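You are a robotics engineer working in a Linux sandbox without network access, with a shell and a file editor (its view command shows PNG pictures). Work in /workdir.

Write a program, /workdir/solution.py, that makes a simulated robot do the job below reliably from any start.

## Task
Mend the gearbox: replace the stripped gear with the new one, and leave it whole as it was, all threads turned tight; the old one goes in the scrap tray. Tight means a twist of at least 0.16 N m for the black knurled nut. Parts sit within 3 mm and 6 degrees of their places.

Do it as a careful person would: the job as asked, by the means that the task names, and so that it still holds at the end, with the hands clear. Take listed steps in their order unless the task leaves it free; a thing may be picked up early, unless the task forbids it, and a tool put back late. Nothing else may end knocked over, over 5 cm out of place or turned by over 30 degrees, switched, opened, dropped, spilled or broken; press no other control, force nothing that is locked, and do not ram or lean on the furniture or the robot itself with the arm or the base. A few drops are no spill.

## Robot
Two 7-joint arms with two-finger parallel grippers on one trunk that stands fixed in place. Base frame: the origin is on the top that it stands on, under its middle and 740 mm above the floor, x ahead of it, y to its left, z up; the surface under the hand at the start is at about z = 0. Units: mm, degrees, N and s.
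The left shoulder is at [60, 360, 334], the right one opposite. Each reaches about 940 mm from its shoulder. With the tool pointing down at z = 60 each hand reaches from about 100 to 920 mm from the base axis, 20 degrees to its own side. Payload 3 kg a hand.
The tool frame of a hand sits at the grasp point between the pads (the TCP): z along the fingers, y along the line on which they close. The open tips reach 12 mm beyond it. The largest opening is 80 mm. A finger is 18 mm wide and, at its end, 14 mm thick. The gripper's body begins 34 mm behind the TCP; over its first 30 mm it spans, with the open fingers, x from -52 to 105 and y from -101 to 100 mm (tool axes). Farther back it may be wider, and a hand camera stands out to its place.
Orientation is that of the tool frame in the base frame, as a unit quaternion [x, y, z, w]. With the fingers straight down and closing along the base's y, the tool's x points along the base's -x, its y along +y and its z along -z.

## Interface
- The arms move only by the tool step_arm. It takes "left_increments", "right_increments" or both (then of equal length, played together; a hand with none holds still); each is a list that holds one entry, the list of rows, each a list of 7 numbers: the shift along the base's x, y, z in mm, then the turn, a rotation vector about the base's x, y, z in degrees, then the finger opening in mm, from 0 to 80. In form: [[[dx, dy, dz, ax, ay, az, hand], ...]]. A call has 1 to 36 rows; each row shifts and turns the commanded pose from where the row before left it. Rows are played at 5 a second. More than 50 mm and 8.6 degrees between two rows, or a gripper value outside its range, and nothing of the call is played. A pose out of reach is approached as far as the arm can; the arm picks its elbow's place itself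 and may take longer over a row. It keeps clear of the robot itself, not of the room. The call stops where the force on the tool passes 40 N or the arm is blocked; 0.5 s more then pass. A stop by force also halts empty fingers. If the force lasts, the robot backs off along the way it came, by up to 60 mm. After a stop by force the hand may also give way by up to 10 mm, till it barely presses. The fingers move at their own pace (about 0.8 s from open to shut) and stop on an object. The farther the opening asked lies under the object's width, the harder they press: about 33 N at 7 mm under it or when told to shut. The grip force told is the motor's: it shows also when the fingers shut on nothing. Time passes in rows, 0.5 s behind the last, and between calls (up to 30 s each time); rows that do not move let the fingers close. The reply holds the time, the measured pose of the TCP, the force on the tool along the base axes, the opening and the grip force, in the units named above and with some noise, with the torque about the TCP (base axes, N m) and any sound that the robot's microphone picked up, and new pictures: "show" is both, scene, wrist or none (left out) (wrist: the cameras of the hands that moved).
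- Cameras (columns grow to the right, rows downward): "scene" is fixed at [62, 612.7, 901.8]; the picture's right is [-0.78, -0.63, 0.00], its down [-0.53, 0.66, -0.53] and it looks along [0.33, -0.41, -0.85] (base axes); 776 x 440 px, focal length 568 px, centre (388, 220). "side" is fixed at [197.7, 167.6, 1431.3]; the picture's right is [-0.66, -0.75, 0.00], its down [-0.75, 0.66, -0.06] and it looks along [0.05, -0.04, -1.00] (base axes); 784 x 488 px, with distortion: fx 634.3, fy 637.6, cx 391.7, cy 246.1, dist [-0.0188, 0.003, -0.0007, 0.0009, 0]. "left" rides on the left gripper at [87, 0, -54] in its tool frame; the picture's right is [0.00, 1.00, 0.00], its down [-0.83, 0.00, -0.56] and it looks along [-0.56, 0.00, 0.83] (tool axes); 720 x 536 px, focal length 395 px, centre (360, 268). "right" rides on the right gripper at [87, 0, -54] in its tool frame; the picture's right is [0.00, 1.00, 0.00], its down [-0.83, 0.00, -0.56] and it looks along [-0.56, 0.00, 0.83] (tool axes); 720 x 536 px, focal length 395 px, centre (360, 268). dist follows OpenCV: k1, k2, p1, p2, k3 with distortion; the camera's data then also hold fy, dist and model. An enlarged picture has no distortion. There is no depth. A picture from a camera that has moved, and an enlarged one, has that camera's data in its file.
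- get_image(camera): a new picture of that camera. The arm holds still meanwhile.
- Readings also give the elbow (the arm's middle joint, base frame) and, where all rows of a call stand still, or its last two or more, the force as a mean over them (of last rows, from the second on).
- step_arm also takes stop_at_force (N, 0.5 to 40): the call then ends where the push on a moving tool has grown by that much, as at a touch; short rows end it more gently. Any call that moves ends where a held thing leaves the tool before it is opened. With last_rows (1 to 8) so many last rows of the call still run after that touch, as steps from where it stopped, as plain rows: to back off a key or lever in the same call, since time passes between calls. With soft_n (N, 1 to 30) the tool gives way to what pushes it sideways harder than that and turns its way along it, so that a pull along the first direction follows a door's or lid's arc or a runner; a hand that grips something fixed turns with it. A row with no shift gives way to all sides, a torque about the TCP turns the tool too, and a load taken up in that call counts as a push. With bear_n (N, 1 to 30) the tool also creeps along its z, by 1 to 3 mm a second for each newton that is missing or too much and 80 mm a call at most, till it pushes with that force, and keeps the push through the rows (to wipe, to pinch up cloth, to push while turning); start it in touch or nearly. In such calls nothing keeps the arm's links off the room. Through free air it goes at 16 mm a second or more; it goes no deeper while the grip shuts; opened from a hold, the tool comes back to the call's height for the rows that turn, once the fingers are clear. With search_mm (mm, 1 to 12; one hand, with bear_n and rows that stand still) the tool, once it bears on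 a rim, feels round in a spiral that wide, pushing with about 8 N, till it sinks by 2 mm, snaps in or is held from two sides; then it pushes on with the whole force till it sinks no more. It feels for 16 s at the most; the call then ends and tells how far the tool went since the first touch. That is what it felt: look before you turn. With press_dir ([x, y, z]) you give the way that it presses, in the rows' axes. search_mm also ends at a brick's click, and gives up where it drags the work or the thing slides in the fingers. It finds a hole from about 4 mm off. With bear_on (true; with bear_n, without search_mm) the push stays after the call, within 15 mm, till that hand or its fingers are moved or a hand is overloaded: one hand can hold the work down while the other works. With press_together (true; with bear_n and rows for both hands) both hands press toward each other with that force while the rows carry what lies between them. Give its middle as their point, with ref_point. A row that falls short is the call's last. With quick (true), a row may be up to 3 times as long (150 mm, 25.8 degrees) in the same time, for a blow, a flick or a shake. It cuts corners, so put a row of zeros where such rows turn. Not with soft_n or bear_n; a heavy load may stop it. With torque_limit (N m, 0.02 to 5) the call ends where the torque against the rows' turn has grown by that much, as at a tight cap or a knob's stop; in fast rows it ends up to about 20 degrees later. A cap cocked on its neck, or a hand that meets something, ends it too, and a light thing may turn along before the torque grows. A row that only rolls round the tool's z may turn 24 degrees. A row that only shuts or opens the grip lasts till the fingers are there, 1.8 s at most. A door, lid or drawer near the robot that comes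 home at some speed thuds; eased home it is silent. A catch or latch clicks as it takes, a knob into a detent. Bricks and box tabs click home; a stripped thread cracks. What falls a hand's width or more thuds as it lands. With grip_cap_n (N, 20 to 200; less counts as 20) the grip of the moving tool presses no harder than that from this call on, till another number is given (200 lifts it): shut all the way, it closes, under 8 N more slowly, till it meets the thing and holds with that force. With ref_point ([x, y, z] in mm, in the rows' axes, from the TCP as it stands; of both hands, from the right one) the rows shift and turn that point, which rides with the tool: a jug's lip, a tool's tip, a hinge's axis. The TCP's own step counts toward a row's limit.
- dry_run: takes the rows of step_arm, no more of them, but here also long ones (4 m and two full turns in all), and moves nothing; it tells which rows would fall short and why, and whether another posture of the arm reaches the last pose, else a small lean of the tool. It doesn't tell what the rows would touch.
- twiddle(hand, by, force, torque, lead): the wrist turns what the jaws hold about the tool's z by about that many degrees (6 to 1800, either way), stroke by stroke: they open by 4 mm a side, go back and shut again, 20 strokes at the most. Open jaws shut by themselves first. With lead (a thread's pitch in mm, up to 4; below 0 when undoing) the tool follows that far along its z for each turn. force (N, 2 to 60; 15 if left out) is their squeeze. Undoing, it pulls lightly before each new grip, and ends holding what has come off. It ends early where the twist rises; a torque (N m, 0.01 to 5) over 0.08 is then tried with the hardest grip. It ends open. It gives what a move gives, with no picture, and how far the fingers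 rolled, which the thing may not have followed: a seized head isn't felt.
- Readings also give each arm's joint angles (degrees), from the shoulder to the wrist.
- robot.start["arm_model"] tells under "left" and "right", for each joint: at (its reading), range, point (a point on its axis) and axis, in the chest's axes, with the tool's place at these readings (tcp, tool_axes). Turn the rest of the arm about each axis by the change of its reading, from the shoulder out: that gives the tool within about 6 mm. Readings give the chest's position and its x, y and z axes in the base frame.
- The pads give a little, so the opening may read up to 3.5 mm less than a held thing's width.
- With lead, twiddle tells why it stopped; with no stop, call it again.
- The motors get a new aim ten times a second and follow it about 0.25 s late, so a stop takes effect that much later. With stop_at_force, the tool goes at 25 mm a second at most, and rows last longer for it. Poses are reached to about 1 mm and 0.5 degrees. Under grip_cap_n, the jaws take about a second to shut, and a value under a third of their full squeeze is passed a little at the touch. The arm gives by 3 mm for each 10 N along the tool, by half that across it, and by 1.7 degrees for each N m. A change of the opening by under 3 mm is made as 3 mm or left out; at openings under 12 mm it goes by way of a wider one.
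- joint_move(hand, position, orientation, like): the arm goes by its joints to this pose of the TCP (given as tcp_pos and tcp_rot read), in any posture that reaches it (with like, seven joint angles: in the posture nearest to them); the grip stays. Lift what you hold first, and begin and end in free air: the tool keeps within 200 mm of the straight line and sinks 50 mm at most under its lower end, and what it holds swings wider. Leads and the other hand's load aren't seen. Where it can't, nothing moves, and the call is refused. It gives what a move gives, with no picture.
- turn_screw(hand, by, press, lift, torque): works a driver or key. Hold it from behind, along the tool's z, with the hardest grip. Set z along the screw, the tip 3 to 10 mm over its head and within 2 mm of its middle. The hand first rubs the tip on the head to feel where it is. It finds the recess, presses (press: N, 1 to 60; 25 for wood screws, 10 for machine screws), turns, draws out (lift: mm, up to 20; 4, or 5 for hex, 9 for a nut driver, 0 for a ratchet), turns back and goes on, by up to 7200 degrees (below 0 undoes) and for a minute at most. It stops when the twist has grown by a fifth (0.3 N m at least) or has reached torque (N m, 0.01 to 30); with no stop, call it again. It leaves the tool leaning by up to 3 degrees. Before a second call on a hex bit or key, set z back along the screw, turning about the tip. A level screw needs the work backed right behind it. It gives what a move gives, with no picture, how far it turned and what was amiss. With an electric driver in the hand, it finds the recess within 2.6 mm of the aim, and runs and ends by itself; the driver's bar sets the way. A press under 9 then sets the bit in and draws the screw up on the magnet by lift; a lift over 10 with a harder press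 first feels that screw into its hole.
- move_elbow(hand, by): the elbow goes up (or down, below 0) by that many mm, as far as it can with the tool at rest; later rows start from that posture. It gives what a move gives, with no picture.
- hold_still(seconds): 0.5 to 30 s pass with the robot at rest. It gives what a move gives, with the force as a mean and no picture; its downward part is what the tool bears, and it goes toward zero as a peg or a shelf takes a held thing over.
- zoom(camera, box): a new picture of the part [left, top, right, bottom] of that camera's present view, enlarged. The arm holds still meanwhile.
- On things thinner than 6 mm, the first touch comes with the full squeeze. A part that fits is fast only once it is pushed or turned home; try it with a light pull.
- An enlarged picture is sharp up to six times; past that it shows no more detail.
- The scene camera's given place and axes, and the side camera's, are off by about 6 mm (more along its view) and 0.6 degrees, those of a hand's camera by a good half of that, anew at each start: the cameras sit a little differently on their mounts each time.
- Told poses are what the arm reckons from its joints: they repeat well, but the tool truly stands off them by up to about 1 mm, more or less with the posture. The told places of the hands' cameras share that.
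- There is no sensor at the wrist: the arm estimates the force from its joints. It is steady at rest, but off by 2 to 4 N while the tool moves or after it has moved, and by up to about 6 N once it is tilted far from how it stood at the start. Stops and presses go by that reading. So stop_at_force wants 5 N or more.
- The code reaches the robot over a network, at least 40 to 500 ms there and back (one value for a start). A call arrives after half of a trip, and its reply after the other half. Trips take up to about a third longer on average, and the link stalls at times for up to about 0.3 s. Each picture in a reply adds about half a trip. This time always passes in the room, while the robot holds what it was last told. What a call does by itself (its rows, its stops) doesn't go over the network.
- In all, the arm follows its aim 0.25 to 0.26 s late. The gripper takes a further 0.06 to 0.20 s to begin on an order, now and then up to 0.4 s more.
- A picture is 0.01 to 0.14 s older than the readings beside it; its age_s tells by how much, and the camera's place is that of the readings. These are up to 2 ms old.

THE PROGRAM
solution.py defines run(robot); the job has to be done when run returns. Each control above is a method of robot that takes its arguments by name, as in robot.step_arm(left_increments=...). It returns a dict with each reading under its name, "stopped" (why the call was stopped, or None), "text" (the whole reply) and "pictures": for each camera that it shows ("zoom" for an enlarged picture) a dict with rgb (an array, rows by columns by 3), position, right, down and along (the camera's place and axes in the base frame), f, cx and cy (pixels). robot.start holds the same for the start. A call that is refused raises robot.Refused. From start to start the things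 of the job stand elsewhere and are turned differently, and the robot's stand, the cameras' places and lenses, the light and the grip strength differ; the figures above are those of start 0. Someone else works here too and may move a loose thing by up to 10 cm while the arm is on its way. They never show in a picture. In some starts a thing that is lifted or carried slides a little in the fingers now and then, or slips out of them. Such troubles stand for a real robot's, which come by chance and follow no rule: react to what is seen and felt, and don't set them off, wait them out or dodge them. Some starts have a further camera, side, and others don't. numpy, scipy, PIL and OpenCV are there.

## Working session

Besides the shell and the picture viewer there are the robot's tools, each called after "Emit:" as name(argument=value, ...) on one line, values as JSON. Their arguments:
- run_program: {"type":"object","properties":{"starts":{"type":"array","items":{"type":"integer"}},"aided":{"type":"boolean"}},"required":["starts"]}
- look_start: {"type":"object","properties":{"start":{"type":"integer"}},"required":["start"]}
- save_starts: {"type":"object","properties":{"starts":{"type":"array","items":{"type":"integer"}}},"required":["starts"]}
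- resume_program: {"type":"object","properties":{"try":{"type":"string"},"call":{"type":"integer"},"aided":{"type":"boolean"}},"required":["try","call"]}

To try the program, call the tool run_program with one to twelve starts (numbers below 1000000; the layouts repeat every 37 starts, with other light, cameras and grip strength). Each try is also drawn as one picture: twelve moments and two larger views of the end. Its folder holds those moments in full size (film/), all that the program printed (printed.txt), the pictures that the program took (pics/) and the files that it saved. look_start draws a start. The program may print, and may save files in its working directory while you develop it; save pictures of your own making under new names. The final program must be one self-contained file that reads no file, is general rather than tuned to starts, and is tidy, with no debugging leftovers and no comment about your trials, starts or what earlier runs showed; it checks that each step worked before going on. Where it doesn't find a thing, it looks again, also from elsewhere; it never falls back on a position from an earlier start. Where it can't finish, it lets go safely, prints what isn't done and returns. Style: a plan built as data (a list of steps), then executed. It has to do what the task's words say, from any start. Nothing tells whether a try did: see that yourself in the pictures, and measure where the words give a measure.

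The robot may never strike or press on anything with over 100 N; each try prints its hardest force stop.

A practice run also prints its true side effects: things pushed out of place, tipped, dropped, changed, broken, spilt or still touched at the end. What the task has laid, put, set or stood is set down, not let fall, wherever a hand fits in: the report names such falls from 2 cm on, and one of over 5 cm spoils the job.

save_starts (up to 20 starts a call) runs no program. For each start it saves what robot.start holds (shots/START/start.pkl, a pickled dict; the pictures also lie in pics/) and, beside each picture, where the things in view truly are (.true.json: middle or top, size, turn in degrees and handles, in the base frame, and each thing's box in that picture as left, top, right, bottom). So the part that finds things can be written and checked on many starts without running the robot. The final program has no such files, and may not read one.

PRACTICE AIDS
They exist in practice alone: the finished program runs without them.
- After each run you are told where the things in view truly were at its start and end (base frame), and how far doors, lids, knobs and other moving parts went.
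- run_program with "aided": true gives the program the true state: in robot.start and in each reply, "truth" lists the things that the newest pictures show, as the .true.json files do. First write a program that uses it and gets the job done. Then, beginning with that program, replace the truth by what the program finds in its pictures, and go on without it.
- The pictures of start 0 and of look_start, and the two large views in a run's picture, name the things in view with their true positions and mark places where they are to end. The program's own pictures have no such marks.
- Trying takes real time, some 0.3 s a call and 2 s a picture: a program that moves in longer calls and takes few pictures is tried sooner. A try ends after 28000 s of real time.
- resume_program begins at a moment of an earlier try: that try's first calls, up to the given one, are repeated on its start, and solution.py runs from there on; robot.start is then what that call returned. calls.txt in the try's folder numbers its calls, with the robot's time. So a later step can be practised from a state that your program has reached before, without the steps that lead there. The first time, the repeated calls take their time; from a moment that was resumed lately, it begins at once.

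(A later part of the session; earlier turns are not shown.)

```bash
cd /workdir; sed -n 420,860p p2_job.py
```

```text
                tried.append(near)
                self.loose[part] = self.scan(part, tried)
                continue
            arm, hover = self.use(grasp.arm), near[:3] + turned([grasp.pitch - 30, 0, 0], grasp.yaw)
            if part is not COVER or not arm.reaches(hover, grasp.yaw, grasp.pitch):
                hover = grasp.tcp(near[:3])
            arm.opening = WIDEST
            try:
                self.go_over(raised(hover, LOOK_Z), grasp.yaw, grasp.pitch)
            except Trouble:
                self.failed_grasps.append(grasp)
                continue
            pose = self.make_out(part, arm.look(), raised(near, self.ground(near)))
            if pose is None:
                tried.append(near)
                self.failed_grasps.append(grasp)
                self.loose[part] = self.scan(part, tried)
                continue
            self.loose[part] = pose
            final = self.choose_grasp(part, grasp)
            if final and (final.arm, final.pitch) == (arm, grasp.pitch) and apart(pose, near) < 25:
                return final
        raise Trouble(f"the {part.name} isn't where a hand gets at it")

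    def make_out(self, part, view, near):
        """The part's pose where it was, else round about, or None."""
        searches = [(130, self.open_ground(part, view))]
        # The cover's row of holes also fits when shifted, so for it all places are compared at once.
        for span, allowed in searches if part is COVER else [(14, None)] + searches:
            score, pose = sight(view, part, glimpse(view, part, near, span, allowed)[1])
            if score > GOOD_SCORE:
                return pose
        return None

    def scan(self, part, tried):
        """The likeliest place of a lost part, as seen from high above."""
        arm, best = self.use(self.right), []
        for position, yaw in OVERVIEWS:
            arm.swing(position, yaw, 15.0)
            view = arm.look()
            span = BOARD_HALF[1] + 60, BOARD_HALF[0] + 40
            best.append(glimpse(view, part, raised(self.board, BOARD_TOP), span, self.open_ground(part, view, tried)))
            if best[-1][0] > 0.6:
                break
        return max(best, key=lambda result: result[0])[1]

    def close_on(self, part, pose, grasp):
        """Goes down round the part and grips it."""
        arm, hold, goal = grasp.arm, grasp.hold, grasp.tcp(pose[:3])
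        above = raised(goal, pose[2] + part.shape.height + FINGER_TIP + 8)
        arm.opening = hold.span
        arm.move(raised(goal, min(arm.pose[2], TRAVEL_Z)), grasp.yaw)
        if arm.move(above, step=5.0, touch=11.0):
            raise Trouble(f"something is in the way to the {part.name}")
        if arm.move(goal, grasp.yaw, step=2.0, touch=8.0):
            if arm.pose[2] - goal[2] > (4.5 if hold is part.shape.hold else 8.0):
                raise Trouble(f"the fingers didn't get round the {part.name}")
            arm.lift(0.8)
        arm.grip(0)
        self.load, self.held = part, relative(arm.pose, pose) * [1, 0, 1, 1]
        self.grasp = replace(grasp, hold=replace(hold, aside=0.0)) if hold.aside else grasp
        if abs(arm.width - hold.width) > 3:
            raise Trouble(f"the fingers missed the {part.name}")
        self.held_seen = self.see_load(arm.look()) if hold is part.shape.hold else None

    def see_load(self, view):
        return relative(self.arm.pose, sight(view, self.load, compose(self.arm.pose, self.held), True)[1])

    def draw_off(self, part):
        """Lifts the held part off its pin; tells whether it came."""
        arm, start = self.arm, self.arm.pose[:3]
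        clear = part.pin_top + 4 - self.held[2]
        if arm.move(raised(start, clear), step=2.5, touch=9.0):
            arm.move(start, step=2.5, touch=12.0)
            return False
        del self.mounted[part]
        return True

    def take(self, part):
        """Ends with the part in a hand, at travelling height."""
        if self.load is part:
            return
        if part in self.mounted:
            self.look_at_gearbox()
            grasp = Grasp(self.worker, self.heading() + part.shape.hold_phase, 0.0, part.shape.hold)
            self.close_on(part, seat_of(part, self.gearbox, self.mounted[part]), grasp)
            if not self.draw_off(part):
                self.release()
                raise Trouble(f"the {part.name} doesn't come off")
        else:
            grasp = self.find(part)
            self.failed_grasps.append(grasp)
            self.close_on(part, self.loose[part], grasp)
            self.failed_grasps.clear()
            del self.loose[part]
        self.arm.rise(TRAVEL_Z)

    def has_slipped(self):
        return self.arm.width < self.grasp.hold.width - 3

    def release(self):
        """Opens the hand a little."""
        arm, part = self.arm, self.load
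        if self.has_slipped():
            raise Trouble(f"the {part.name} slipped out")
        self.load = None
        arm.grip(NUT_LOOSE if part.shape is NUT else arm.width + 8)

    def strain(self, part, spots, grasp):
        """How awkward it is to hold the part at these spots: without limit where it can't be done."""
        pose, room = (grasp.tcp(spots), grasp.yaw, grasp.pitch), self.clearance(part, spots, grasp)
        cost = 4 * np.maximum(25 - room, 0) + 8 * np.maximum(14 - room, 0) + grasp.arm.stretch(*pose)
        return np.where(grasp.arm.reaches(*pose) & (room > 6), cost, np.inf)

    def best_spot(self, part, source, giver, twist, taker, kept_free):
        """The cost, place and yaw for leaving a part that sits in the hand of `giver` with that twist."""
        shape, yaws = part.shape, self.board[3] + np.arange(0, 360, 15.0)
        spots = placed(level_grid(BOARD_TOP * UP, (43, 15), 8.0).reshape(-1, 3), self.board)
        lying = [Block(self.tray[:3], self.tray[3], TRAY_HALF), Block(self.gearbox[:3], self.gearbox[3], PLATE_HALF)]
        lying += [Block(pose[:3], pose[3], other.shape.half) for other, pose in self.loose.items()] + kept_free
        taking = np.array([self.strain(part, spots, Grasp(taker, yaw, 0.0, shape.hold)) for yaw in yaws])
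        best = np.inf, None, None
        for yaw in yaws:
            body = Block(spots, yaw if part is COVER else self.board[3], shape.half)
            gap = np.min([body.gap(block) for block in lying], axis=0)
            corners = turned([[x, y, 0] for x, y in product(*[(-half, half) for half in shape.half])], body.yaw)
            inset = -np.max([self.board_gap(spots + corner) for corner in corners], axis=0)
            proper = np.abs(self.seat_twist(part, np.r_[0, 0, 0, yaw + twist], yaws)) < 20
            cost = self.strain(part, spots, replace(giver, yaw=yaw)) + taking[proper].min(axis=0)
            cost += 4 * np.maximum(35 - gap, 0) + 4 * np.maximum(25 - inset, 0) + 0.15 * apart(spots, self.gearbox)
            cost += 0.2 * np.abs(giver.arm.unwrapped(yaw, spots) - giver.yaw) + 0.2 * apart(spots, source)
            cost[(gap < 15) | (inset < 3)] = np.inf
            if cost.min() < best[0]:
                best = cost.min(), spots[np.argmin(cost)], yaw
        return best

    def free_spot(self, taker):
        """Where and with which yaw the hand can leave its load for `taker`, sparing the room that the cover needs."""
        arm, part, spared = self.arm, self.load, []
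        if COVER in self.mounted:
            _, foot, yaw = self.best_spot(COVER, self.gearbox, Grasp(self.worker, self.heading(), 0.0, LID.hold),
                                          self.gearbox[3] - self.heading(), self.worker, self.failed_spots)
            spared = [] if foot is None else [Block(foot, yaw, COVER_HALF)]
        giver = replace(self.grasp, yaw=arm.pose[3])
        for kept_free in self.failed_spots + spared, self.failed_spots, []:
            _, foot, yaw = self.best_spot(part, arm.pose, giver, self.held[3], taker, kept_free)
            if foot is not None:
                return foot, yaw
        raise Trouble(f"there is no room for the {part.name}")

    def set_down(self, foot, yaw):
        """Lowers the load till it stands there, lets go and draws back."""
        arm, part = self.arm, self.load
        goal = foot - turned(self.held[:3], yaw)
        self.failed_spots.append(Block(foot, yaw, part.shape.half))
        self.go_over(raised(goal, TRAVEL_Z), yaw, arm.pitch)
        if not arm.move(goal + 9 * UP, step=5.0, touch=11.0):
            arm.move(goal - 9 * UP, step=1.0, touch=7.0)
        if not -7.0 < arm.pose[2] - goal[2] < LONGEST_SLIDE:
            raise Trouble(f"the {part.name} found no firm stand")
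        self.failed_spots.clear()
        arm.lift(1.2)
        pose = compose(arm.pose, self.held)
        self.loose[part] = np.r_[raised(pose, foot[2]), pose[3]]
        self.release()
        arm.rise(TRAVEL_Z)

    def take_upright(self, part):
        """Ends with the part upright in its taker's hand, if need be by way of a free spot on the board."""
        for _ in range(3):
            self.take(part)
            taker, proper = self.taker(part), abs(self.seat_twist(part, self.held, 0.0)) < 20
            if self.arm is taker and self.grasp.hold is part.shape.hold and proper:
                return
            self.set_down(*self.free_spot(taker))
        raise Trouble(f"the {part.name} can't be taken upright")

    # -- the steps

    def bring_within_reach(self, part):
        """Moves a part that the worker can't take upright where it lies."""
        grasp = self.choose_grasp(part) if self.load is None else None
        if grasp is None or grasp.arm is not self.worker or grasp.hold is not part.shape.hold:
            self.take(part)
            self.set_down(*self.free_spot(self.worker))

    def put_aside(self, part):
        if part not in self.loose:
            self.take(part)
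            self.set_down(*self.free_spot(self.worker))

    def tray_spot(self, part, arm):
        """The best room, place and yaw with which that arm can set the part into the tray."""
        options = [(-np.inf, None, None)]
        for yaw in self.tray[3] + np.arange(0, 360, 7.5):
            spots = placed(level_grid(TRAY_FLOOR * UP, (5, 5), 4.0).reshape(-1, 3), self.tray)
            room = np.minimum(self.clearance(part, spots, Grasp(arm, yaw, 0.0, part.shape.hold)), 9.0)
            room = np.where(arm.reaches(spots, yaw), room - apart(spots, self.tray) / 10, -np.inf)
            room -= abs(arm.unwrapped(yaw, self.tray) - arm.easiest_yaw(self.tray)) / 100
            options.append((room.max(), spots[np.argmax(room)], yaw))
        return max(options, key=lambda option: option[0])

    def discard(self, part):
        """Sets the part down in the tray."""
        self.take_upright(part)
        arm = self.arm
        for _ in range(4):
            room, foot, yaw = self.tray_spot(part, arm)
            if room < -3:
                raise Trouble("the hand has no room at the tray")
            self.go_over(raised(foot, TRAVEL_Z), yaw)
            pose = self.sight_tray(arm.look(), self.tray, 130)
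            if pose is None:
                arm.lift(130)
                pose = self.sight_tray(arm.look(), self.tray, 200)
            if pose is None:
                break
            moved, self.tray = apart(pose, self.tray), pose
            if moved < 20:
                self.set_down(*self.tray_spot(part, arm)[1:])
                return
        raise Trouble("the tray isn't in sight")

    def fit(self, part):
        """Lowers the part over its pin till it sits, feeling for the pin and for the gaps between the teeth."""
        rise = THREAD_LENGTH if part.shape is NUT else 0.0
        if self.mounted.get(part, np.inf) <= rise:
            return
        self.take_upright(part)
        arm, seen = self.worker, self.see_load(self.look_at_gearbox())
        if apart(seen, self.held_seen) > SLIDE:
            self.set_down(*self.free_spot(arm))
            raise Trouble(f"the {part.name} slid in the fingers")
        seat = seat_of(part, self.gearbox, rise)
        yaw = self.heading() + wrap(seat[3] - self.held[3] - self.heading(), part.shape.period)
        goal = seat[:3] - turned(self.held[:3], yaw)
        above = goal + (part.pin_top + 2.5 - seat[2]) * UP
        shifts = [turned([radius, 0, 0], yaw + angle) for radius, angles in FEELING for angle in angles]
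        twists = [0.0, 4.0, -4.0, 8.0, 2.0, -2.0]
        arm.move(raised(goal, arm.pose[2]), yaw)
        if arm.move(above + 6 * UP, step=5.0, touch=11.0):
            raise Trouble(f"something is in the way of the {part.name}")
        arm.move(above + 3 * UP, yaw)
        while True:
            arm.lift(goal[2] - 4 - arm.pose[2], step=1.5, touch=9.0)
            short = arm.pose[2] - goal[2]
            if short < part.shape.play:
                break
            on_teeth = part.shape in GEARS and short < (ON_TEETH + part.pin_top - seat[2]) / 2
            (twists if on_teeth else shifts).pop(0)
            if not (shifts and twists):
                self.set_down(*self.free_spot(arm))
                raise Trouble(f"the {part.name} doesn't go on")
            if on_teeth:
                arm.lift(2.5)
                arm.move(arm.pose[:3], yaw + twists[0])
            else:
                arm.lift(4.5, step=3.0)
                arm.move(raised(goal + shifts[0], arm.pose[2]), yaw + twists[0])
        arm.lift(0.6)
        self.mounted[part] = rise
        self.release()
        arm.rise(TRAVEL_Z)
        if part is COVER:
            self.check_height(part)

    def grip_nut(self, nut, way):
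        """Grips a nut on its stud for a half turn that way, the fingers clear of the hub at both ends."""
        self.look_at_gearbox()
        pose = seat_of(nut, self.gearbox, np.clip(self.mounted[nut], 0, THREAD_LENGTH))
        yaws = pose[3] + NUT.hold_phase + np.arange(-720, 720, NUT.period)
        yaw = min(yaws[np.abs(wrap(yaws - pose[3], 180)) < 46],
                  key=lambda start: abs(start + 90 * way - self.worker.easiest_yaw(pose)))
        self.close_on(nut, pose, Grasp(self.worker, yaw, 0.0, NUT.hold))
        return yaw

    def turn_nut(self, nut, by):
        """Turns the held nut, following its thread."""
        self.arm.play(self.arm.rows(by / 360 * THREAD_PITCH * UP, by, turn_step=22.5))
        self.mounted[nut] += by / 360 * THREAD_PITCH

    def regrip_nut(self, nut, start):
        """After a half turn from `start`: lets go, swings the fingers back above the hub and grips again."""
        arm = self.arm
        z = nut.seat_z + np.clip(self.mounted[nut], 0, THREAD_LENGTH) + NUT.hold.height
        axis = raised((start + arm.pose) / 2, z)
        arm.opening = NUT_LOOSE
        rows = arm.rows() + arm.rows((HUB_TOP + FINGER_TIP + 3 - arm.pose[2]) * UP)
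        arm.opening = NUT.hold.opening - 2
        arm.play(rows + arm.rows() + arm.rows(turn=start[3] - arm.pose[3], turn_step=23.0))
        arm.move(axis, start[3], step=5.0)
        arm.grip(0, NUT_SQUEEZE)
        if abs(arm.width - NUT.hold.width) > 3:
            raise Trouble(f"the fingers missed the {nut.name}")

    def unscrew(self, nut):
        """Turns the nut till it is free and lifts it off."""
        if nut not in self.mounted:
            return
        yaw = self.grip_nut(nut, 1)
        while self.mounted[nut] < 2 * THREAD_LENGTH:
            start = np.r_[self.arm.pose[:3], yaw]
            self.turn_nut(nut, 180.0)
            if self.mounted[nut] > THREAD_LENGTH + 0.6 and self.draw_off(nut):
                self.arm.rise(TRAVEL_Z)
                return
            self.regrip_nut(nut, start)
        raise Trouble(f"the {nut.name} doesn't come off")

    def twist_till_slipping(self, nut):
        """Up to half a turn by half lobes. Tells whether the nut stood still three times while the fingers went on."""
        phases = [self.see_load(self.arm.look())[3]]
        for _ in range(12):
            self.turn_nut(nut, -NUT.period / 2)
            phases.append(self.see_load(self.arm.look())[3])
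            if len(phases) > 3 and np.all(np.abs(wrap(np.diff(phases[-4:]), NUT.period)) > NUT.period / 4):
                return True
        return False

    def tighten(self, nut):
        """Runs the nut down and twists it on till the fingers slip round it."""
        self.fit(nut)
        yaw = self.grip_nut(nut, -1)
        for _ in range(int(2 * THREAD_LENGTH / THREAD_PITCH) + 8):
            start = np.r_[self.arm.pose[:3], yaw]
            if self.mounted[nut] > THREAD_PITCH / 2:
                self.turn_nut(nut, -180.0)
            elif self.twist_till_slipping(nut):
                self.release()
                self.check_height(nut)
                return
            self.regrip_nut(nut, start)
        raise Trouble(f"the {nut.name} doesn't get tight")

    def check_height(self, part):
        """Feels with shut fingers whether the part's top is as low as it should be."""
        arm = self.arm
        top = seat_of(part, self.gearbox)[:3] + (part.shape.height + FINGER_TIP) * UP
        arm.rise(top[2] + 16)
        arm.move(top + 16 * UP)
        arm.grip(0)
        if not arm.move(top + 7 * UP, step=1.5, touch=8.0):
            arm.move(top - 6 * UP, step=0.7, touch=8.0)
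        high = arm.pose[2] - top[2]
        arm.rise(TRAVEL_Z)
        if not -3.0 < high < 2.0:
            self.mounted[part] = max(high, 0.1) if part is COVER else 0.0
            raise Trouble(f"the {part.name} doesn't sit right")

    def inspect(self):
        """Checks from above that the gearbox stands there and that the stripped gear lies in the tray."""
        self.look_at_gearbox()
        arm = self.use(self.right)
        for position, yaw in OVERVIEWS:
            arm.swing(position, yaw, 15.0)
            view = arm.look()
            tray = self.sight_tray(view, self.tray, 130)
            if tray is not None and glimpse(view, OLD_GEAR, raised(tray, TRAY_FLOOR), 34)[0] > 0.5:
                return
        raise Trouble("the stripped gear doesn't show in the tray")

    # -- when a step fails

    def locate(self, part):
        """Looks for a part that the hand has lost: on its pin if the hand was there, else all over the board."""
        at_pin = apart(self.arm.pose, seat_of(part, self.gearbox)) < 12
        rise = self.mounted.pop(part, THREAD_LENGTH if part.shape is NUT else 0.0)
        self.loose[part] = np.r_[raised(self.arm.pose, BOARD_TOP), 0.0]
        if at_pin:
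            view, seat = self.look_at_gearbox(), seat_of(part, self.gearbox, rise)
            score, pose = sight(view, part, seat, True)
            if score > GOOD_SCORE:
                del self.loose[part]
                self.mounted[part] = ON_TEETH if part.shape in GEARS and apart(pose, seat) > 4 else rise
                return
        self.loose[part] = self.scan(part, [])

    def recover(self):
        """Lets go of what isn't carried, brings the hand clear and looks for what it has lost."""
        arm, part = self.arm, self.load
        lost = part and self.has_slipped()
        if lost or part in self.mounted or part in self.loose:
            self.load = None
        if self.load is None and arm.opening < arm.width - 1:
            arm.grip(arm.width + 4)
        arm.rise(TRAVEL_Z)
        if lost:
            self.locate(part)

    def attempt(self, action, *parts):
        for left in reversed(range(TRIES)):
            try:
                return getattr(self, action)(*parts)
            except Trouble:
                if not left:
                    raise
                with suppress(Trouble):
                    self.recover()

    def withdraw(self):
        """Sets down what is still held and takes both hands away."""
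        self.recover()
        if self.load:
            self.set_down(*self.free_spot(self.arm))
        self.arm.rest()


PLAN = [
    ("survey",),
    ("bring_within_reach", NEW_GEAR),
    ("unscrew", OUTPUT_NUT), ("put_aside", OUTPUT_NUT),
    ("unscrew", MOTOR_NUT), ("put_aside", MOTOR_NUT),
    ("put_aside", COVER), ("put_aside", YELLOW_GEAR), ("put_aside", GREEN_GEAR),
    ("discard", OLD_GEAR),
    ("fit", NEW_GEAR), ("fit", GREEN_GEAR), ("fit", YELLOW_GEAR), ("fit", COVER),
    ("fit", MOTOR_NUT), ("tighten", MOTOR_NUT),
    ("fit", OUTPUT_NUT), ("tighten", OUTPUT_NUT),
    ("inspect",),
]


def describe(step):
    return " ".join([step[0].replace("_", " ")] + [f"the {part.name}" for part in step[1:]])


def run(robot):
    job = Job(robot)
    for number, step in enumerate(PLAN):
        try:
            job.attempt(*step)
        except Exception as trouble:
            print(f"Stopped: {trouble}. Not done: {'; '.join(map(describe, PLAN[number:]))}.")
            break
    else:
        print("The gearbox is mended and the stripped gear is in the tray.")
    try:
        job.withdraw()
    except Exception as trouble:
        print(f"The hands aren't clear: {trouble}.")
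```

```bash
cd /workdir; cat p1_vision.py
```

```text
"""Mends the gearbox: takes it apart, swaps the stripped gear for the new one and puts it together again.

Lengths are in mm and angles in degrees. A pose is x, y, z, yaw in the base frame.
"""
from contextlib import suppress
from dataclasses import dataclass, replace
from functools import lru_cache
from itertools import product

import cv2
import numpy as np
from scipy.optimize import least_squares
from scipy.spatial.transform import Rotation

UP = np.array([0.0, 0.0, 1.0])


# ---------------------------------------------------------------- geometry

def wrap(angle, period=360.0):
    return (angle + period / 2) % period - period / 2


def turned(points, yaw):
    c, s = np.cos(np.radians(yaw)), np.sin(np.radians(yaw))
    return np.asarray(points, float) @ np.array([[c, s, 0], [-s, c, 0], [0, 0, 1]])


def placed(points, pose):
    return turned(points, pose[3]) + pose[:3]


def compose(frame, pose):
    return np.r_[placed(pose[:3], frame), frame[3] + pose[3]]


def relative(frame, pose):
    return np.r_[turned(pose[:3] - frame[:3], -frame[3]), pose[3] - frame[3]]


def apart(a, b):
    return np.linalg.norm(np.asarray(a)[..., :2] - np.asarray(b)[..., :2], axis=-1)


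def raised(point, z):
    return np.array([point[0], point[1], z], float)


@dataclass
class Block:
    """An upright box; `middle` may hold many places at once."""
    middle: np.ndarray
    yaw: float
    half: tuple
    top: float = 0.0

    def gap(self, other):
        """The level distance between two blocks, below 0 where they overlap."""
        c, s = np.abs(turned([1, 0, 0], other.yaw - self.yaw)[:2])
        gaps = []
        for a, b in (self, other), (other, self):
            offset = np.abs(turned(b.middle - a.middle, -a.yaw))
            gaps.append(offset[..., 0] - a.half[0] - c * b.half[0] - s * b.half[1])
            gaps.append(offset[..., 1] - a.half[1] - s * b.half[0] - c * b.half[1])
        return np.max(gaps, axis=0)


@dataclass
class Outline:
    """Points on a thing's level edges, with the way in which its tone falls off there.

    Where an edge faces the camera, the one that shows lies `drop` lower.
    """
    points: np.ndarray
    normals: np.ndarray
    drop: np.ndarray

    def __add__(self, other):
        return Outline(*(np.concatenate(pair) for pair in zip(vars(self).values(), vars(other).values())))

    def only(self, keep):
        return Outline(self.points[keep], self.normals[keep], self.drop[keep])

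    def seen(self, eye, pose):
        points, normals = placed(self.points, pose), turned(self.normals, pose[3])
        facing = np.sum((eye - points) * normals, axis=1) > 0
        return points - np.outer(facing * self.drop, UP), normals


def loop(corners, z, spacing, drop=0.0, hole=False):
    corners = np.vstack([corners, corners[:1]])
    length = np.r_[0, np.cumsum(np.linalg.norm(np.diff(corners, axis=0), axis=1))]
    count = int(round(length[-1] / spacing))
    at = (np.arange(count) + 0.5) * length[-1] / count

    def walk(way):
        return np.stack([np.interp(way % length[-1], length, corners[:, k]) for k in (0, 1)], -1)

    ahead = walk(at + 0.1) - walk(at - 0.1)
    ahead /= np.linalg.norm(ahead, axis=1, keepdims=True) * (-1 if hole else 1)
    return Outline(np.c_[walk(at), np.full(count, float(z))], np.c_[ahead[:, 1], -ahead[:, 0], np.zeros(count)],
                   np.full(count, float(drop)))


def on_circle(angles, radius):
    return np.c_[radius * np.cos(np.radians(angles)), radius * np.sin(np.radians(angles))]


def ring(radius, z, spacing=0.7, x=0.0, **options):
    return loop(on_circle(np.arange(0, 360, 3), radius) + [x, 0], z, spacing, **options)


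def rectangle(half, z, spacing, rounding=0.1, **options):
    signs = [(1, 1), (-1, 1), (-1, -1), (1, -1)]
    arcs = [on_circle(90 * k + np.arange(0, 91, 10), rounding) + (np.array(half) - rounding) * sign
            for k, sign in enumerate(signs)]
    return loop(np.vstack(arcs), z, spacing, **options)


def toothed(count, flank, z, phase=0.0, **options):
    """`flank` lists one side of a tooth from tip to root as (share of the pitch, radius)."""
    tooth = [(-share, radius) for share, radius in flank[::-1]] + list(flank)
    angles, radii = np.array([((k + share) * 360 / count, r) for k in range(count) for share, r in tooth]).T
    return loop(on_circle(angles + phase, radii), z, 0.7, **options)


# ---------------------------------------------------------------- the kit

BOARD_HALF, BOARD_TOP, MAT_MARGIN = (370.0, 140.0), 12.0, 11.0
PLATE_HALF, PLATE_TOP = (100.0, 55.0), 73.0
TRAY_HALF, TRAY_FLOOR, TRAY_TOP = (55.0, 55.0), 16.0, 37.0
COVER_HALF, WORKS_HALF = (97.0, 23.0), (90.0, 24.0)
SHAFT_TOP, STUD_TOP, HUB_TOP, GEARBOX_TOP = 120.3, 133.0, 134.0, 140.0
THREAD_PITCH, THREAD_LENGTH = 1.0, 6.3
ON_TEETH, WIDEST = 8.5, 80.0
MAST = Block(np.zeros(3), 0.0, (65, 65), GEARBOX_TOP)
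# What may stand round the board, as gap and top: a leaflet that leans behind it, cloths and walls beside it.
BEHIND_BOARD = [(20.0, 50.0), (45.0, 80.0), (60.0, 115.0), (77.0, 180.0)]
BESIDE_BOARD = [(15.0, 50.0), (110.0, 250.0)]

RED, REDDISH, NOT_BLUE = (1.0, 0.0, 0.0), (1.0, -1.0, 0.0), (0.7, 0.0, -1.0)
GREENISH, YELLOWISH, TAN = (-0.3, 1.3, -1.0), (0.7, 0.5, -1.0), (0.5, 1.0, -0.5)

PLATE = rectangle(PLATE_HALF, PLATE_TOP, 2.0, drop=1.5)
TRAY = rectangle(TRAY_HALF, TRAY_TOP, 2.0, rounding=8.0)
WHEEL = toothed(30, [(0.12, 24.0), (0.25, 22.5), (0.36, 20.6)], 8, phase=6.0)
PINION = toothed(10, [(0.10, 9.0), (0.22, 7.5), (0.30, 5.6)], 18) + ring(2.7, 18, hole=True)
HUB = ring(8.0, 30) + ring(2.7, 30, hole=True)
KNURL = toothed(12, [(0.08, 13.5), (0.3, 12.75), (0.49, 12.5)], 16, phase=4.0, drop=12.0)
COVER_HOLES = [(-83.0, 3.5), (-45.0, 3.1), (-15.0, 3.1), (15.0, 3.1), (45.0, 8.6), (83.0, 3.5)]
COVER_FACE = sum((ring(radius, 8, x=x, hole=True) for x, radius in COVER_HOLES), rectangle(COVER_HALF, 8, 2.0, 8.0))


@dataclass(frozen=True)
class Hold:
    """How the fingers take a thing: the TCP's height over its foot, its width there, their opening before,
    the step between their yaws, and how far its middle lies ahead of them, or aside till they draw it in."""
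    height: float
    width: float
    opening: float
    yaw_step: float = 8.0
    ahead: float = 0.0
    aside: float = 0.0

    @property
    def span(self):
        return self.opening + 2 * abs(self.aside)

    def and_aside(self):
        return [replace(self, aside=side * (WIDEST - 4 - self.opening) / 2) for side in (0, -1, 1)]


@dataclass(frozen=True, eq=False)
class Shape:
    """`tiers` lists half sizes and tops from the foot up. `hold` is the one to fit a part with;
    the makeshifts serve to fetch it from an awkward place."""
    outline: Outline
    rough: Outline
    tiers: list
    period: float
    hold: Hold
    makeshifts: list
    hold_phase: float = 0.0
    play: float = 4.8

    @property
    def half(self):
        return self.tiers[0][0]

    @property
    def height(self):
        return self.tiers[-1][1]


STEP_GEAR = Shape(WHEEL + PINION, ring(22.5, 8, 2.0), [((24.0, 24.0), 8.0), ((9.0, 9.0), 18.0)], 36.0,
                  Hold(13.0, 47.0, 62.0, 12.0), [Hold(21.5, 17.0, 28.0), *Hold(23.5, 17.0, 28.0).and_aside()])
OUTPUT_GEAR = Shape(WHEEL + HUB, ring(22.5, 8, 2.0), [((24.0, 24.0), 8.0), ((8.0, 8.0), 30.0)], 12.0,
                    Hold(27.0, 15.5, 34.0, 12.0), [Hold(24.0, 15.5, 28.0), *Hold(31.0, 15.5, 28.0).and_aside()])
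GEARS = STEP_GEAR, OUTPUT_GEAR
LID = Shape(COVER_FACE, COVER_FACE, [(COVER_HALF, 8.0)], 360.0, Hold(12.8, 45.5, 62.0, 180.0),
            [Hold(12.8, 45.5, 56.0, 180.0, ahead) for ahead in (0, 30, -30, 55, -55, 80, -80)])
NUT = Shape(KNURL + ring(3.3, 16), ring(13.0, 16, 2.0, drop=12.0), [((13.5, 13.5), 16.0)], 30.0,
            Hold(16.0, 26.0, 40.0, 30.0), [Hold(19.5, 26.0, 36.0), *Hold(14.5, 26.0, 36.0).and_aside()],
            hold_phase=19.0, play=1.3)


@dataclass(frozen=True, eq=False)
class Part:
    """A part, its foot's place along and up the gearbox, and the top of the pin that it goes on."""
    name: str
    shape: Shape
    mix: tuple
    seat_x: float
    seat_z: float
    pin_top: float


OLD_GEAR = Part("stripped gear", STEP_GEAR, TAN, -15.0, 85.0, SHAFT_TOP)
NEW_GEAR = Part("new gear", STEP_GEAR, RED, -15.0, 85.0, SHAFT_TOP)
GREEN_GEAR = Part("green gear", STEP_GEAR, GREENISH, 15.0, 94.0, SHAFT_TOP)
YELLOW_GEAR = Part("yellow gear", OUTPUT_GEAR, YELLOWISH, 45.0, 104.0, SHAFT_TOP)
COVER = Part("cover", LID, RED, 0.0, 116.0, HUB_TOP)
MOTOR_NUT = Part("nut at the motor's end", NUT, NOT_BLUE, -83.0, 124.0, STUD_TOP)
OUTPUT_NUT = Part("nut at the output end", NUT, NOT_BLUE, 83.0, 124.0, STUD_TOP)


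# ---------------------------------------------------------------- seeing

class View:
    """A picture and its camera, whose told place is corrected by `mount` (a shift and a turn)."""

    def __init__(self, picture, mount):
        self.rgb = np.asarray(picture["rgb"], np.float32)
        self.focal = float(picture["f"])
        self.middle = np.array([picture["cx"], picture["cy"]], float) - 0.5
        axes = np.array([picture["right"], picture["down"], picture["along"]], float)
        self.told = np.array(picture["position"], float), Rotation.from_matrix(axes).as_matrix()
        self.remount(mount)

    def remount(self, mount):
        eye, axes = self.told
        self.eye = eye + mount[:3] @ axes
        self.axes = Rotation.from_rotvec(mount[3:], degrees=True).as_matrix().T @ axes

    def project(self, points):
        q = (points - self.eye) @ self.axes.T
        return self.focal * q[..., :2] / np.maximum(q[..., 2:], 1.0) + self.middle

    def shows(self, pixels, margin=2):
        height, width = self.rgb.shape[:2]
        return np.all((pixels >= margin) & (pixels <= [width - 1 - margin, height - 1 - margin]), axis=-1)

    def tone(self, mix=None):
        """Red, green and blue, or one mix of them, on a scale that shade changes little."""
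        soft = cv2.GaussianBlur(self.rgb, (0, 0), 0.7)
        return np.arcsinh((soft if mix is None else soft @ np.float32(mix)) / 40.0)

    @staticmethod
    def sample(image, pixels):
        pixels = np.float32(pixels)
        return cv2.remap(image, pixels[..., 0], pixels[..., 1], cv2.INTER_LINEAR, borderMode=cv2.BORDER_REPLICATE)


def level_grid(centre, cells, step):
    xs, ys = (np.arange(-n, n + 1) * step for n in cells)
    return np.stack([*np.meshgrid(xs, ys), np.zeros((len(ys), len(xs)))], -1) + centre


def doubled(vectors):
    """Directions at twice their angle, so that opposite ones agree."""
    x, y = vectors[..., 0], vectors[..., 1]
    return np.stack([x * x - y * y, 2 * x * y], -1)


def edge_field(view, image, grid):
    """The edges that the picture shows on a level plane; those of a colour picture have no sign."""
    pixels = view.project(grid)
    flat = cv2.GaussianBlur(view.sample(image, pixels), (0, 0), 0.8)
    fall, soft = -np.stack(np.gradient(flat, axis=(1, 0)), -1), 0.05
    if image.ndim == 3:
        fall, soft = doubled(fall).sum(axis=2), 0.001
    return np.float32(fall * view.shows(pixels)[..., None] / (np.linalg.norm(fall, axis=-1, keepdims=True) + soft))


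def search(view, image, outline, centre, span, yaws, step, allowed=None):
    """The score and pose at which the outline lies best on the picture's edges, within `span` of `centre`."""
    half = int(np.ceil(np.hypot(*outline.points[:, :2].T).max() / step)) + 1
    cells = np.ceil(np.broadcast_to(span, 2) / step).astype(int)
    places = level_grid(centre[:3], cells, step)
    barred = 0.0 if allowed is None else 2.0 * ~allowed(places)
    fields, best = {}, (-np.inf, None)
    for yaw in yaws:
        points, normals = outline.seen(view.eye, np.r_[centre[:3], yaw])
        spots = np.rint((points - centre[:3])[:, :2] / step).astype(int) + half
        marks = (doubled(normals) if image.ndim == 3 else normals[:, :2]) / len(points)
        score = -barred
        for z in np.unique(points[:, 2]):
            if z not in fields:
                fields[z] = edge_field(view, image, level_grid(raised(centre, z), cells + half, step))
            on = points[:, 2] == z
            stamp = np.zeros((2 * half + 1, 2 * half + 1, 2), np.float32)
            np.add.at(stamp, (spots[on, 1], spots[on, 0]), marks[on])
            score = score + cv2.matchTemplate(fields[z], stamp, cv2.TM_CCORR)
        peak = np.unravel_index(np.argmax(score), score.shape)
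        if score[peak] > best[0]:
            best = float(score[peak]), np.r_[places[peak], yaw]
    return best


def match_edges(view, image, points, normals, reach):
    """For each point the steepest fall of the tone within `reach` pixels across its edge."""
    pixels = view.project(points)
    tangent = view.project(points + 0.1 * np.cross(UP, normals)) - pixels
    across = tangent[:, ::-1] * [1, -1] / (np.linalg.norm(tangent, axis=1, keepdims=True) + 1e-9)
    across *= np.sign(np.sum(across * (view.project(points + 0.1 * normals) - pixels), axis=1))[:, None]
    offsets = np.arange(-reach - 1, reach + 1.01, 0.5)
    profile = view.sample(image, pixels[:, None] + offsets[None, :, None] * across[:, None])
    fall, offsets = profile[:, :-2] - profile[:, 2:], offsets[1:-1]
    if image.ndim == 3:
        fall = np.linalg.norm(fall, axis=2)
    peak = np.argmax(fall, axis=1)
    inner = np.clip(peak, 1, len(offsets) - 2)
    a, b, c = (fall[np.arange(len(peak)), inner + k] for k in (-1, 0, 1))
    shift = offsets[inner] + 0.25 * np.clip((c - a) / np.maximum(2 * b - a - c, 1e-6), -1, 1)
    return pixels + shift[:, None] * across, across, (peak == inner) & (b > 0.03) & view.shows(pixels, reach + 1)


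def fit_edges(edges_at, start, doubt, reaches):
    """Refines `start` till edges_at(values), a list of (view, image, points, normals), suits the pictures.

    `doubt` tells how far each value may be off. Returns the values and which points lie on an edge.
    """
    start, doubt = np.array(start, float), np.array(doubt, float)
    change = np.zeros(len(start))
    for reach in reaches:
        found = [match_edges(*edges, reach) for edges in edges_at(start + change * doubt)]
        good = np.concatenate([matched for _, _, matched in found])

        def misses(trial):
            pairs = zip(edges_at(start + trial * doubt), found)
            return np.concatenate([np.sum((view.project(points) - pixels) * across, axis=1)
                                   for (view, _, points, _), (pixels, across, _) in pairs])

        def cost(trial):
            miss = misses(trial)[good] / (0.25 * reach)
            return np.r_[0.25 * reach * np.sign(miss) * np.sqrt(np.log1p(miss ** 2)), trial]

        change = least_squares(cost, change, max_nfev=15).x
    return start + change * doubt, good & (np.abs(misses(change)) < 1.0)


def refine(view, image, outline, pose, doubt, reaches):
    return fit_edges(lambda trial: [(view, image, *outline.seen(view.eye, trial))], pose, doubt, reaches)


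def sight_board(view, near):
    """The pose of the board-sized rectangle round the largest blue patch, which the gearbox may cut in two, or None."""
    places = level_grid(raised(near, BOARD_TOP), (100, 200), 3.0)
    pixels = view.project(places)
    soft = np.log(view.sample(cv2.GaussianBlur(view.rgb, (0, 0), 1.5), pixels) + 10.0)
    blueness, shown = soft[..., 2] - soft[..., 0], view.shows(pixels)
    blue = shown & (blueness > np.percentile(blueness[shown], [40, 88]).mean())
    _, labels, stats, _ = cv2.connectedComponentsWithStats(cv2.erode(np.uint8(blue), np.ones((3, 3))))
    patches = 1 + np.argsort(-stats[1:, cv2.CC_STAT_AREA])[:3]
    for patch in patches:
        middle, size, yaw = cv2.minAreaRect(np.float32(places[np.isin(labels, [patches[0], patch])][:, :2]))
        if np.abs(np.sort(size)[::-1] / 2 + MAT_MARGIN - BOARD_HALF).max() < 20:
            return np.r_[middle, 0.0, wrap(yaw + 90 * (size[0] > size[1]), 180.0) - 90]
    return None


def open_rim(view, gearbox):
    """The part of the plate's rim that the cover and the gears can't hide."""
    points = placed(PLATE.points, gearbox)
    crossing = points + (view.eye - points) * (SHAFT_TOP - PLATE_TOP) / (view.eye[2] - PLATE_TOP)
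    offset = np.abs(turned(crossing - gearbox[:3], -gearbox[3]))
    return PLATE.only((offset[:, 0] > COVER_HALF[0] + 7) | (offset[:, 1] > COVER_HALF[1] + 8))


def sight_gearbox(view, near, span, swing, heights=(0.0,)):
    """The gearbox's pose within `span` and `swing` of `near`, or None. With several heights it is a rough one."""
    image = view.tone(RED)
    yaws = near[3] + np.arange(-swing, swing + 0.1, 1.0)
    _, pose = max((search(view, image, PLATE, raised(near, z), span, yaws, 1.5) for z in heights),
                  key=lambda result: result[0])
    rim = open_rim(view, pose)
    if not len(rim.points):
        return None
    rough, ends = len(heights) > 1, np.abs(rim.normals[:, 0]) > 0.5
    pose, matched = refine(view, image, rim, pose, [3, 3, 3 * rough, 2], [5, 3, 2])
    least_on_ends, least_on_sides = (10, 45) if rough else (20, 50)
    return pose if np.sum(matched & ends) >= least_on_ends and np.sum(matched & ~ends) >= least_on_sides else None


def fit_mount(views, poses, with_hub):
    """The camera's mount and the gearbox's pose that explain several views of it."""
    corners = PLATE.points[::20]
    pixels = [view.project(placed(corners, pose)) for view, pose in zip(views, poses)]
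    doubt = np.array([6, 6, 9, 1, 1, 1, 20, 20, 0, 5.0])
    start = np.r_[np.zeros(6), poses[0][:2], 0.0, poses[0][3]]

    def corner_misses(trial):
        values = start + trial * doubt
        for view in views:
            view.remount(values[:6])
        misses = [view.project(placed(corners, values[6:])) - at for view, at in zip(views, pixels)]
        return np.r_[np.ravel(misses), trial]

    start = start + least_squares(corner_misses, np.zeros(10), loss="soft_l1").x * doubt
    rims = [open_rim(view, start[6:]) for view in views]
    images = [(view.tone(RED), view.tone(YELLOWISH)) for view in views]

    def edges_at(values):
        edges = []
        for view, rim, (red, yellow) in zip(views, rims, images):
            view.remount(values[:6])
            edges.append((view, red, *rim.seen(view.eye, values[6:])))
            if with_hub:
                edges.append((view, yellow, *HUB.seen(view.eye, seat_of(YELLOW_GEAR, values[6:]))))
        return edges

    values, matched = fit_edges(edges_at, start, doubt, [5, 3, 2, 2])
    return values[:6], values[6:], np.mean(matched)


def seat_of(part, gearbox, rise=0.0):
    return compose(gearbox, np.array([part.seat_x, 0.0, part.seat_z + rise, 0.0]))


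def glimpse(view, part, centre, span, allowed=None):
    """The score and pose of what looks most like the part, by its rough outline."""
    yaws = np.arange(0, 360, 2.0) if part is COVER else [0.0]
    return search(view, view.tone(part.mix), part.shape.rough, centre, span, yaws, 2.0, allowed)


def sight(view, part, near, any_ground=False):
    """The score and exact pose of a part close to `near`: on the blue board, or against any ground."""
    shape, image = part.shape, view.tone(None if any_ground else part.mix)
    turns = np.add.outer([0, 180], np.arange(-2, 2.1, 0.5)) if part is COVER else np.arange(0, shape.period, 1.5)
    score, pose = search(view, image, shape.outline, near, 10.0 if any_ground else 5.0, near[3] + turns.ravel(), 0.7)
    return score, refine(view, image, shape.outline, pose, [1, 1, 0, 2], [2, 1.5])[0]
```

```bash
cd /workdir; cp p1_vision.py p1_v039.bak; cp p2_job.py p2_v039.bak; cat t8.py; echo ------; cat t55.py; echo -----; cat t57.py; echo ----; cat t36.py; echo ----; cat data.py; cat ed.py; ls runs | tail -30
```

```text
# offline planning over all layouts
import pickle,time,sys,cv2
from core import *
from t9 import *
from multiprocessing import Pool
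np.set_printoptions(precision=0,suppress=True,linewidth=200)
def plan(s):
    J=setup(s);t0=time.time();o=[J.worker.side[0]];im=draw(J)
    try:
        G=J.choose_grasp(NEW_GEAR);p=J.loose[NEW_GEAR]
        o.append('%s h%d p%d y%d c%d'%(G.arm.side[0],G.hold.height,G.pitch,wrap(G.yaw-G.arm.bearing(p)),J.clearance(NEW_GEAR,p[:3],G)))
        if G.hold is not NEW_GEAR.shape.hold or G.arm is not J.worker:
            a=J.arm=G.arm;a.pitch=G.pitch;a.pose=np.r_[p[:3],G.yaw];del J.loose[NEW_GEAR];J.load=NEW_GEAR;J.grasp=G;J.held=np.r_[0,0,0,p[3]-G.yaw]
            f,y=J.free_spot(J.worker);o.append('st%d c%d'%(apart(f,p),J.clearance(NEW_GEAR,f,replace(G,yaw=y))));J.loose[NEW_GEAR]=np.r_[f,y+J.held[3]]
        a=J.arm=J.worker;a.pitch=0
        for part in (OUTPUT_NUT,MOTOR_NUT,COVER,YELLOW_GEAR,GREEN_GEAR):
            a.pose=np.r_[seat_of(part,J.gearbox)[:3],J.heading()];J.load=part;J.grasp=Grasp(a,0.,0.,part.shape.hold);del J.mounted[part];J.held=np.r_[0,0,0,J.gearbox[3]-a.pose[3]-part.shape.hold_phase]
            f,y=J.free_spot(a);o.append('%d/r%d/c%d'%(apart(f,a.pose),apart(f,a.shoulder),J.clearance(part,f,Grasp(a,y,0.,part.shape.hold))));J.loose[part]=np.r_[f,y+J.held[3]]
        im=draw(J)
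        o.append('tray %.0f %.0f |'%(J.tray_spot(OLD_GEAR,a)[0],J.tray_spot(OLD_GEAR,J.other(a))[0]))
        for part in (NEW_GEAR,GREEN_GEAR,YELLOW_GEAR,COVER,MOTOR_NUT,OUTPUT_NUT):
            G=J.choose_grasp(part);o.append('%s%d'%('' if G.arm is a and not G.pitch else '!',J.clearance(part,J.loose[part][:3],G)));del J.loose[part]
    except Trouble as e: o.append(str(e))
    return s,o+['%.1fs'%(time.time()-t0)],im[40:460,80:1040]
with Pool(2) as P: out=P.map(plan,range(37))
for s,o,im in out: print(s,*o)
mont([im for _,_,im in out[:20]],4,'v/m.png',480)
------
# offline planning over all layouts
import pickle,time,sys,cv2
from core import *
from t9 import *
from multiprocessing import Pool
np.set_printoptions(precision=0,suppress=True,linewidth=200)
def plan(s):
    J=setup(s);t0=time.time();o=[J.worker.side[0]];im=draw(J)
    try:
        G=J.choose_grasp(NEW_GEAR);p=J.loose[NEW_GEAR]
        o.append('%s h%d p%d y%d c%d'%(G.arm.side[0],G.hold.height,G.pitch,wrap(G.yaw-G.arm.bearing(p)),J.clearance(NEW_GEAR,p[:3],G)))
        if G.hold is not NEW_GEAR.shape.hold or G.arm is not J.worker:
            a=J.arm=G.arm;a.pitch=G.pitch;a.pose=np.r_[p[:3],G.yaw];del J.loose[NEW_GEAR];J.load=NEW_GEAR;J.grasp=G;J.held=np.r_[0,0,0,p[3]-G.yaw]
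            f,y=J.free_spot(J.worker);o.append('st%d c%d'%(apart(f,p),J.clearance(NEW_GEAR,f,replace(G,yaw=y))));J.loose[NEW_GEAR]=np.r_[f,y+J.held[3]]
        a=J.arm=J.worker;a.pitch=0
        for part in (OUTPUT_NUT,MOTOR_NUT,COVER,YELLOW_GEAR,GREEN_GEAR):
            a.pose=np.r_[seat_of(part,J.gearbox)[:3],J.heading()];J.load=part;J.grasp=Grasp(a,0.,0.,part.shape.hold);del J.mounted[part];J.held=np.r_[0,0,0,J.gearbox[3]-a.pose[3]-part.shape.hold_phase]
            f,y=J.free_spot(a);o.append('%d/r%d/c%d'%(apart(f,a.pose),apart(f,a.shoulder),J.clearance(part,f,Grasp(a,y,0.,part.shape.hold))));J.loose[part]=np.r_[f,y+J.held[3]]
        im=draw(J)
        o.append('tray %.0f %.0f |'%(J.tray_spot(OLD_GEAR,a)[0],J.tray_spot(OLD_GEAR,J.other(a))[0]))
        part=OLD_GEAR;a.pose=np.r_[seat_of(part,J.gearbox)[:3],J.heading()];J.load=part;J.grasp=Grasp(a,0.,0.,part.shape.hold);J.held=np.zeros(4)
        o=o[:1]+['d%d'%apart(J.tray,a.shoulder)]+o[-1:]
        try:
            f,y=J.free_spot(J.other(a));J.loose[part]=np.r_[f,y];J.taker=lambda p:J.other(a) if p is OLD_GEAR else a;G=J.choose_grasp(part);o.append('HAND %s %s c%d|'%(f[:2],G.arm is not a and G.hold is part.shape.hold,J.clearance(part,f,G)));del J.loose[part]
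        except Trouble: o.append('NOROOM')
        for part in (NEW_GEAR,GREEN_GEAR,YELLOW_GEAR,COVER,MOTOR_NUT,OUTPUT_NUT):
            G=J.choose_grasp(part);o.append('%s%d'%('' if G.arm is a and not G.pitch else '!',J.clearance(part,J.loose[part][:3],G)));del J.loose[part]
    except Trouble as e: o.append(str(e))
    return s,o+['%.1fs'%(time.time()-t0)],im[40:460,80:1040]
with Pool(2) as P: out=P.map(plan,range(37))
for s,o,im in out: print(s,*o)
mont([im for _,_,im in out[:20]],4,'v/m.png',480)
-----
import re,sys,glob,numpy as np
from core import *
HALF={'nut':(13.5,13.5),'cover':COVER_HALF}
tot=[]
for f in sorted(sum((glob.glob('runs/%s*/trace.txt'%a) for a in sys.argv[1:]),[])):
    box=None;load=None;last=None;D=np.zeros(4);name=None
    for l in open(f):
        m=re.search(r'sight_gearbox.*-> \[([^\]]*)\]',l)
        if m: box=np.array(m[1].split(),float)
        m=re.search(r'close_on (.*?) \[',l)
        if m: name=m[1]
        if re.search(r' (release|recover|regrip_nut|twist_till)',l): load=None
        m=re.search(r'\. [lr] step \[([^\]]*)\].* p \[([^\]]*)\].* op ([\d.]+)',l)
        if not m: continue
        p=np.array(m[2].split(','),float);d=np.array(m[1].split(),float)
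        if name and not d.any() and load is None: load=name;name=None
        elif load and last is not None and box is not None:
            half=next((v for k,v in HALF.items() if k in load),(24,24))
            P=np.linspace(last,p,40);inside=Block(box[:3],box[3],PLATE_HALF).gap(Block(P,box[3],half))<0
            h=apart(p,last);v=abs(p[2]-last[2]);high=P[:,2]>(152 if 'gear' not in load or 'yellow' in load else 138)
            D+=[h+v,h*inside.mean()*(h>5),v*(inside&high).mean(),0]
        last=p
    tot.append(D)
print(len(tot),'carried, level over the box, upright over the pins',np.mean(tot,0).round())
----
import glob,re,numpy as np,pickle
from core import *
np.set_printoptions(precision=0,suppress=True,linewidth=200)
def load(f):
    F=open(f,'rb');out=[]
    while 1:
        try: x=pickle.load(F)
        except EOFError: return out
        if isinstance(x,tuple) and len(x)==3: x[2].pop('pictures',None);out.append(x)
import sys
for f in sorted(sum((glob.glob('runs/%s*/log.pkl'%a) for a in sys.argv[1:]),[])):
    L=load(f);tg=w=0;pg=np.zeros(3)
    for i,(n,kw,rep) in enumerate(L):
        if 'grip_cap_n' in kw and n=='step_arm':
            h='left' if 'left_increments' in kw else 'right'
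            if kw[h+'_increments'][0][0][6]==0: tg=rep['t'];pg=np.array(rep[h+'_tcp_pos']);w=rep[h+'_opening']
        if 'left the tool' in (rep.get('stopped') or ''):
            h='left' if 'left_increments' in kw else 'right';p=np.array(rep[h+'_tcp_pos'])
            T0=L[i-1][2].get('truth') or [];T=next((x[2]['truth'] for x in L[i:] if x[2].get('truth')),[])
            g=[t for t in T if t['name']=='gearbox frame']
            q=relative(np.r_[g[0]['centre'],g[0]['yaw']],np.r_[p,0])[:2] if g else ''
            c=min((t for t in T if 'centre' in t and ('gear' in t['name'] or 'nut' in t['name']) and 'gearbox' not in t['name']),key=lambda t:apart(t['centre'],p),default=None)
            print(f[5:17],i,'dt%.0f'%(rep['t']-tg),'w%.0f'%w,'from z%.0f'%pg[2],'d%.0f'%apart(p,pg),'z%.0f'%p[2],'rel',q,c and (c['name'][:12],round(apart(c['centre'],p)),c['centre'][2],c.get('tilt')))
----
import sys,glob,pickle,numpy as np
from lib0 import readlog
def views(run):
    "list of (index, side, picture dict, truth, last readings)"
    L=readlog(f'/workdir/runs/{run}/log.pkl');out=[];last=L[0][2]
    for i,(n,kw,rep) in enumerate(L):
        if 'right_tcp_pos' in rep or 'left_tcp_pos' in rep: last={**last,**rep}
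        if i==0: continue
        for cam,p in rep.get('pictures',{}).items():
            out.append(dict(i=i,cam=cam,pic=p,truth=rep.get('truth'),rd=last,kw=kw))
    return out,L[0][2]
S21=[0,3,4,5,10,13,14,21,24,26,33,36]
class F:
    def __init__(s,p): s.p=p;s.t=open(p).read()
    def sub(s,a,b,n=1):
        assert s.t.count(a)==n,(s.t.count(a),a)
        s.t=s.t.replace(a,b)
    def between(s,a,b,new):
        i=s.t.index(a);j=s.t.index(b,i);s.t=s.t[:i]+new+s.t[j:]
    def save(s): open(s.p,'w').write(s.t)
037_start126
037_start127
037_start128
037_start129
037_start130
037_start131
038_start132
038_start133
038_start134
038_start135
038_start136
038_start137
038_start138
038_start139
038_start140
038_start141
038_start142
038_start143
039_start134
039_start137
039_start144
039_start145
039_start146
039_start147
039_start148
039_start149
039_start150
039_start151
039_start174
039_start179
```

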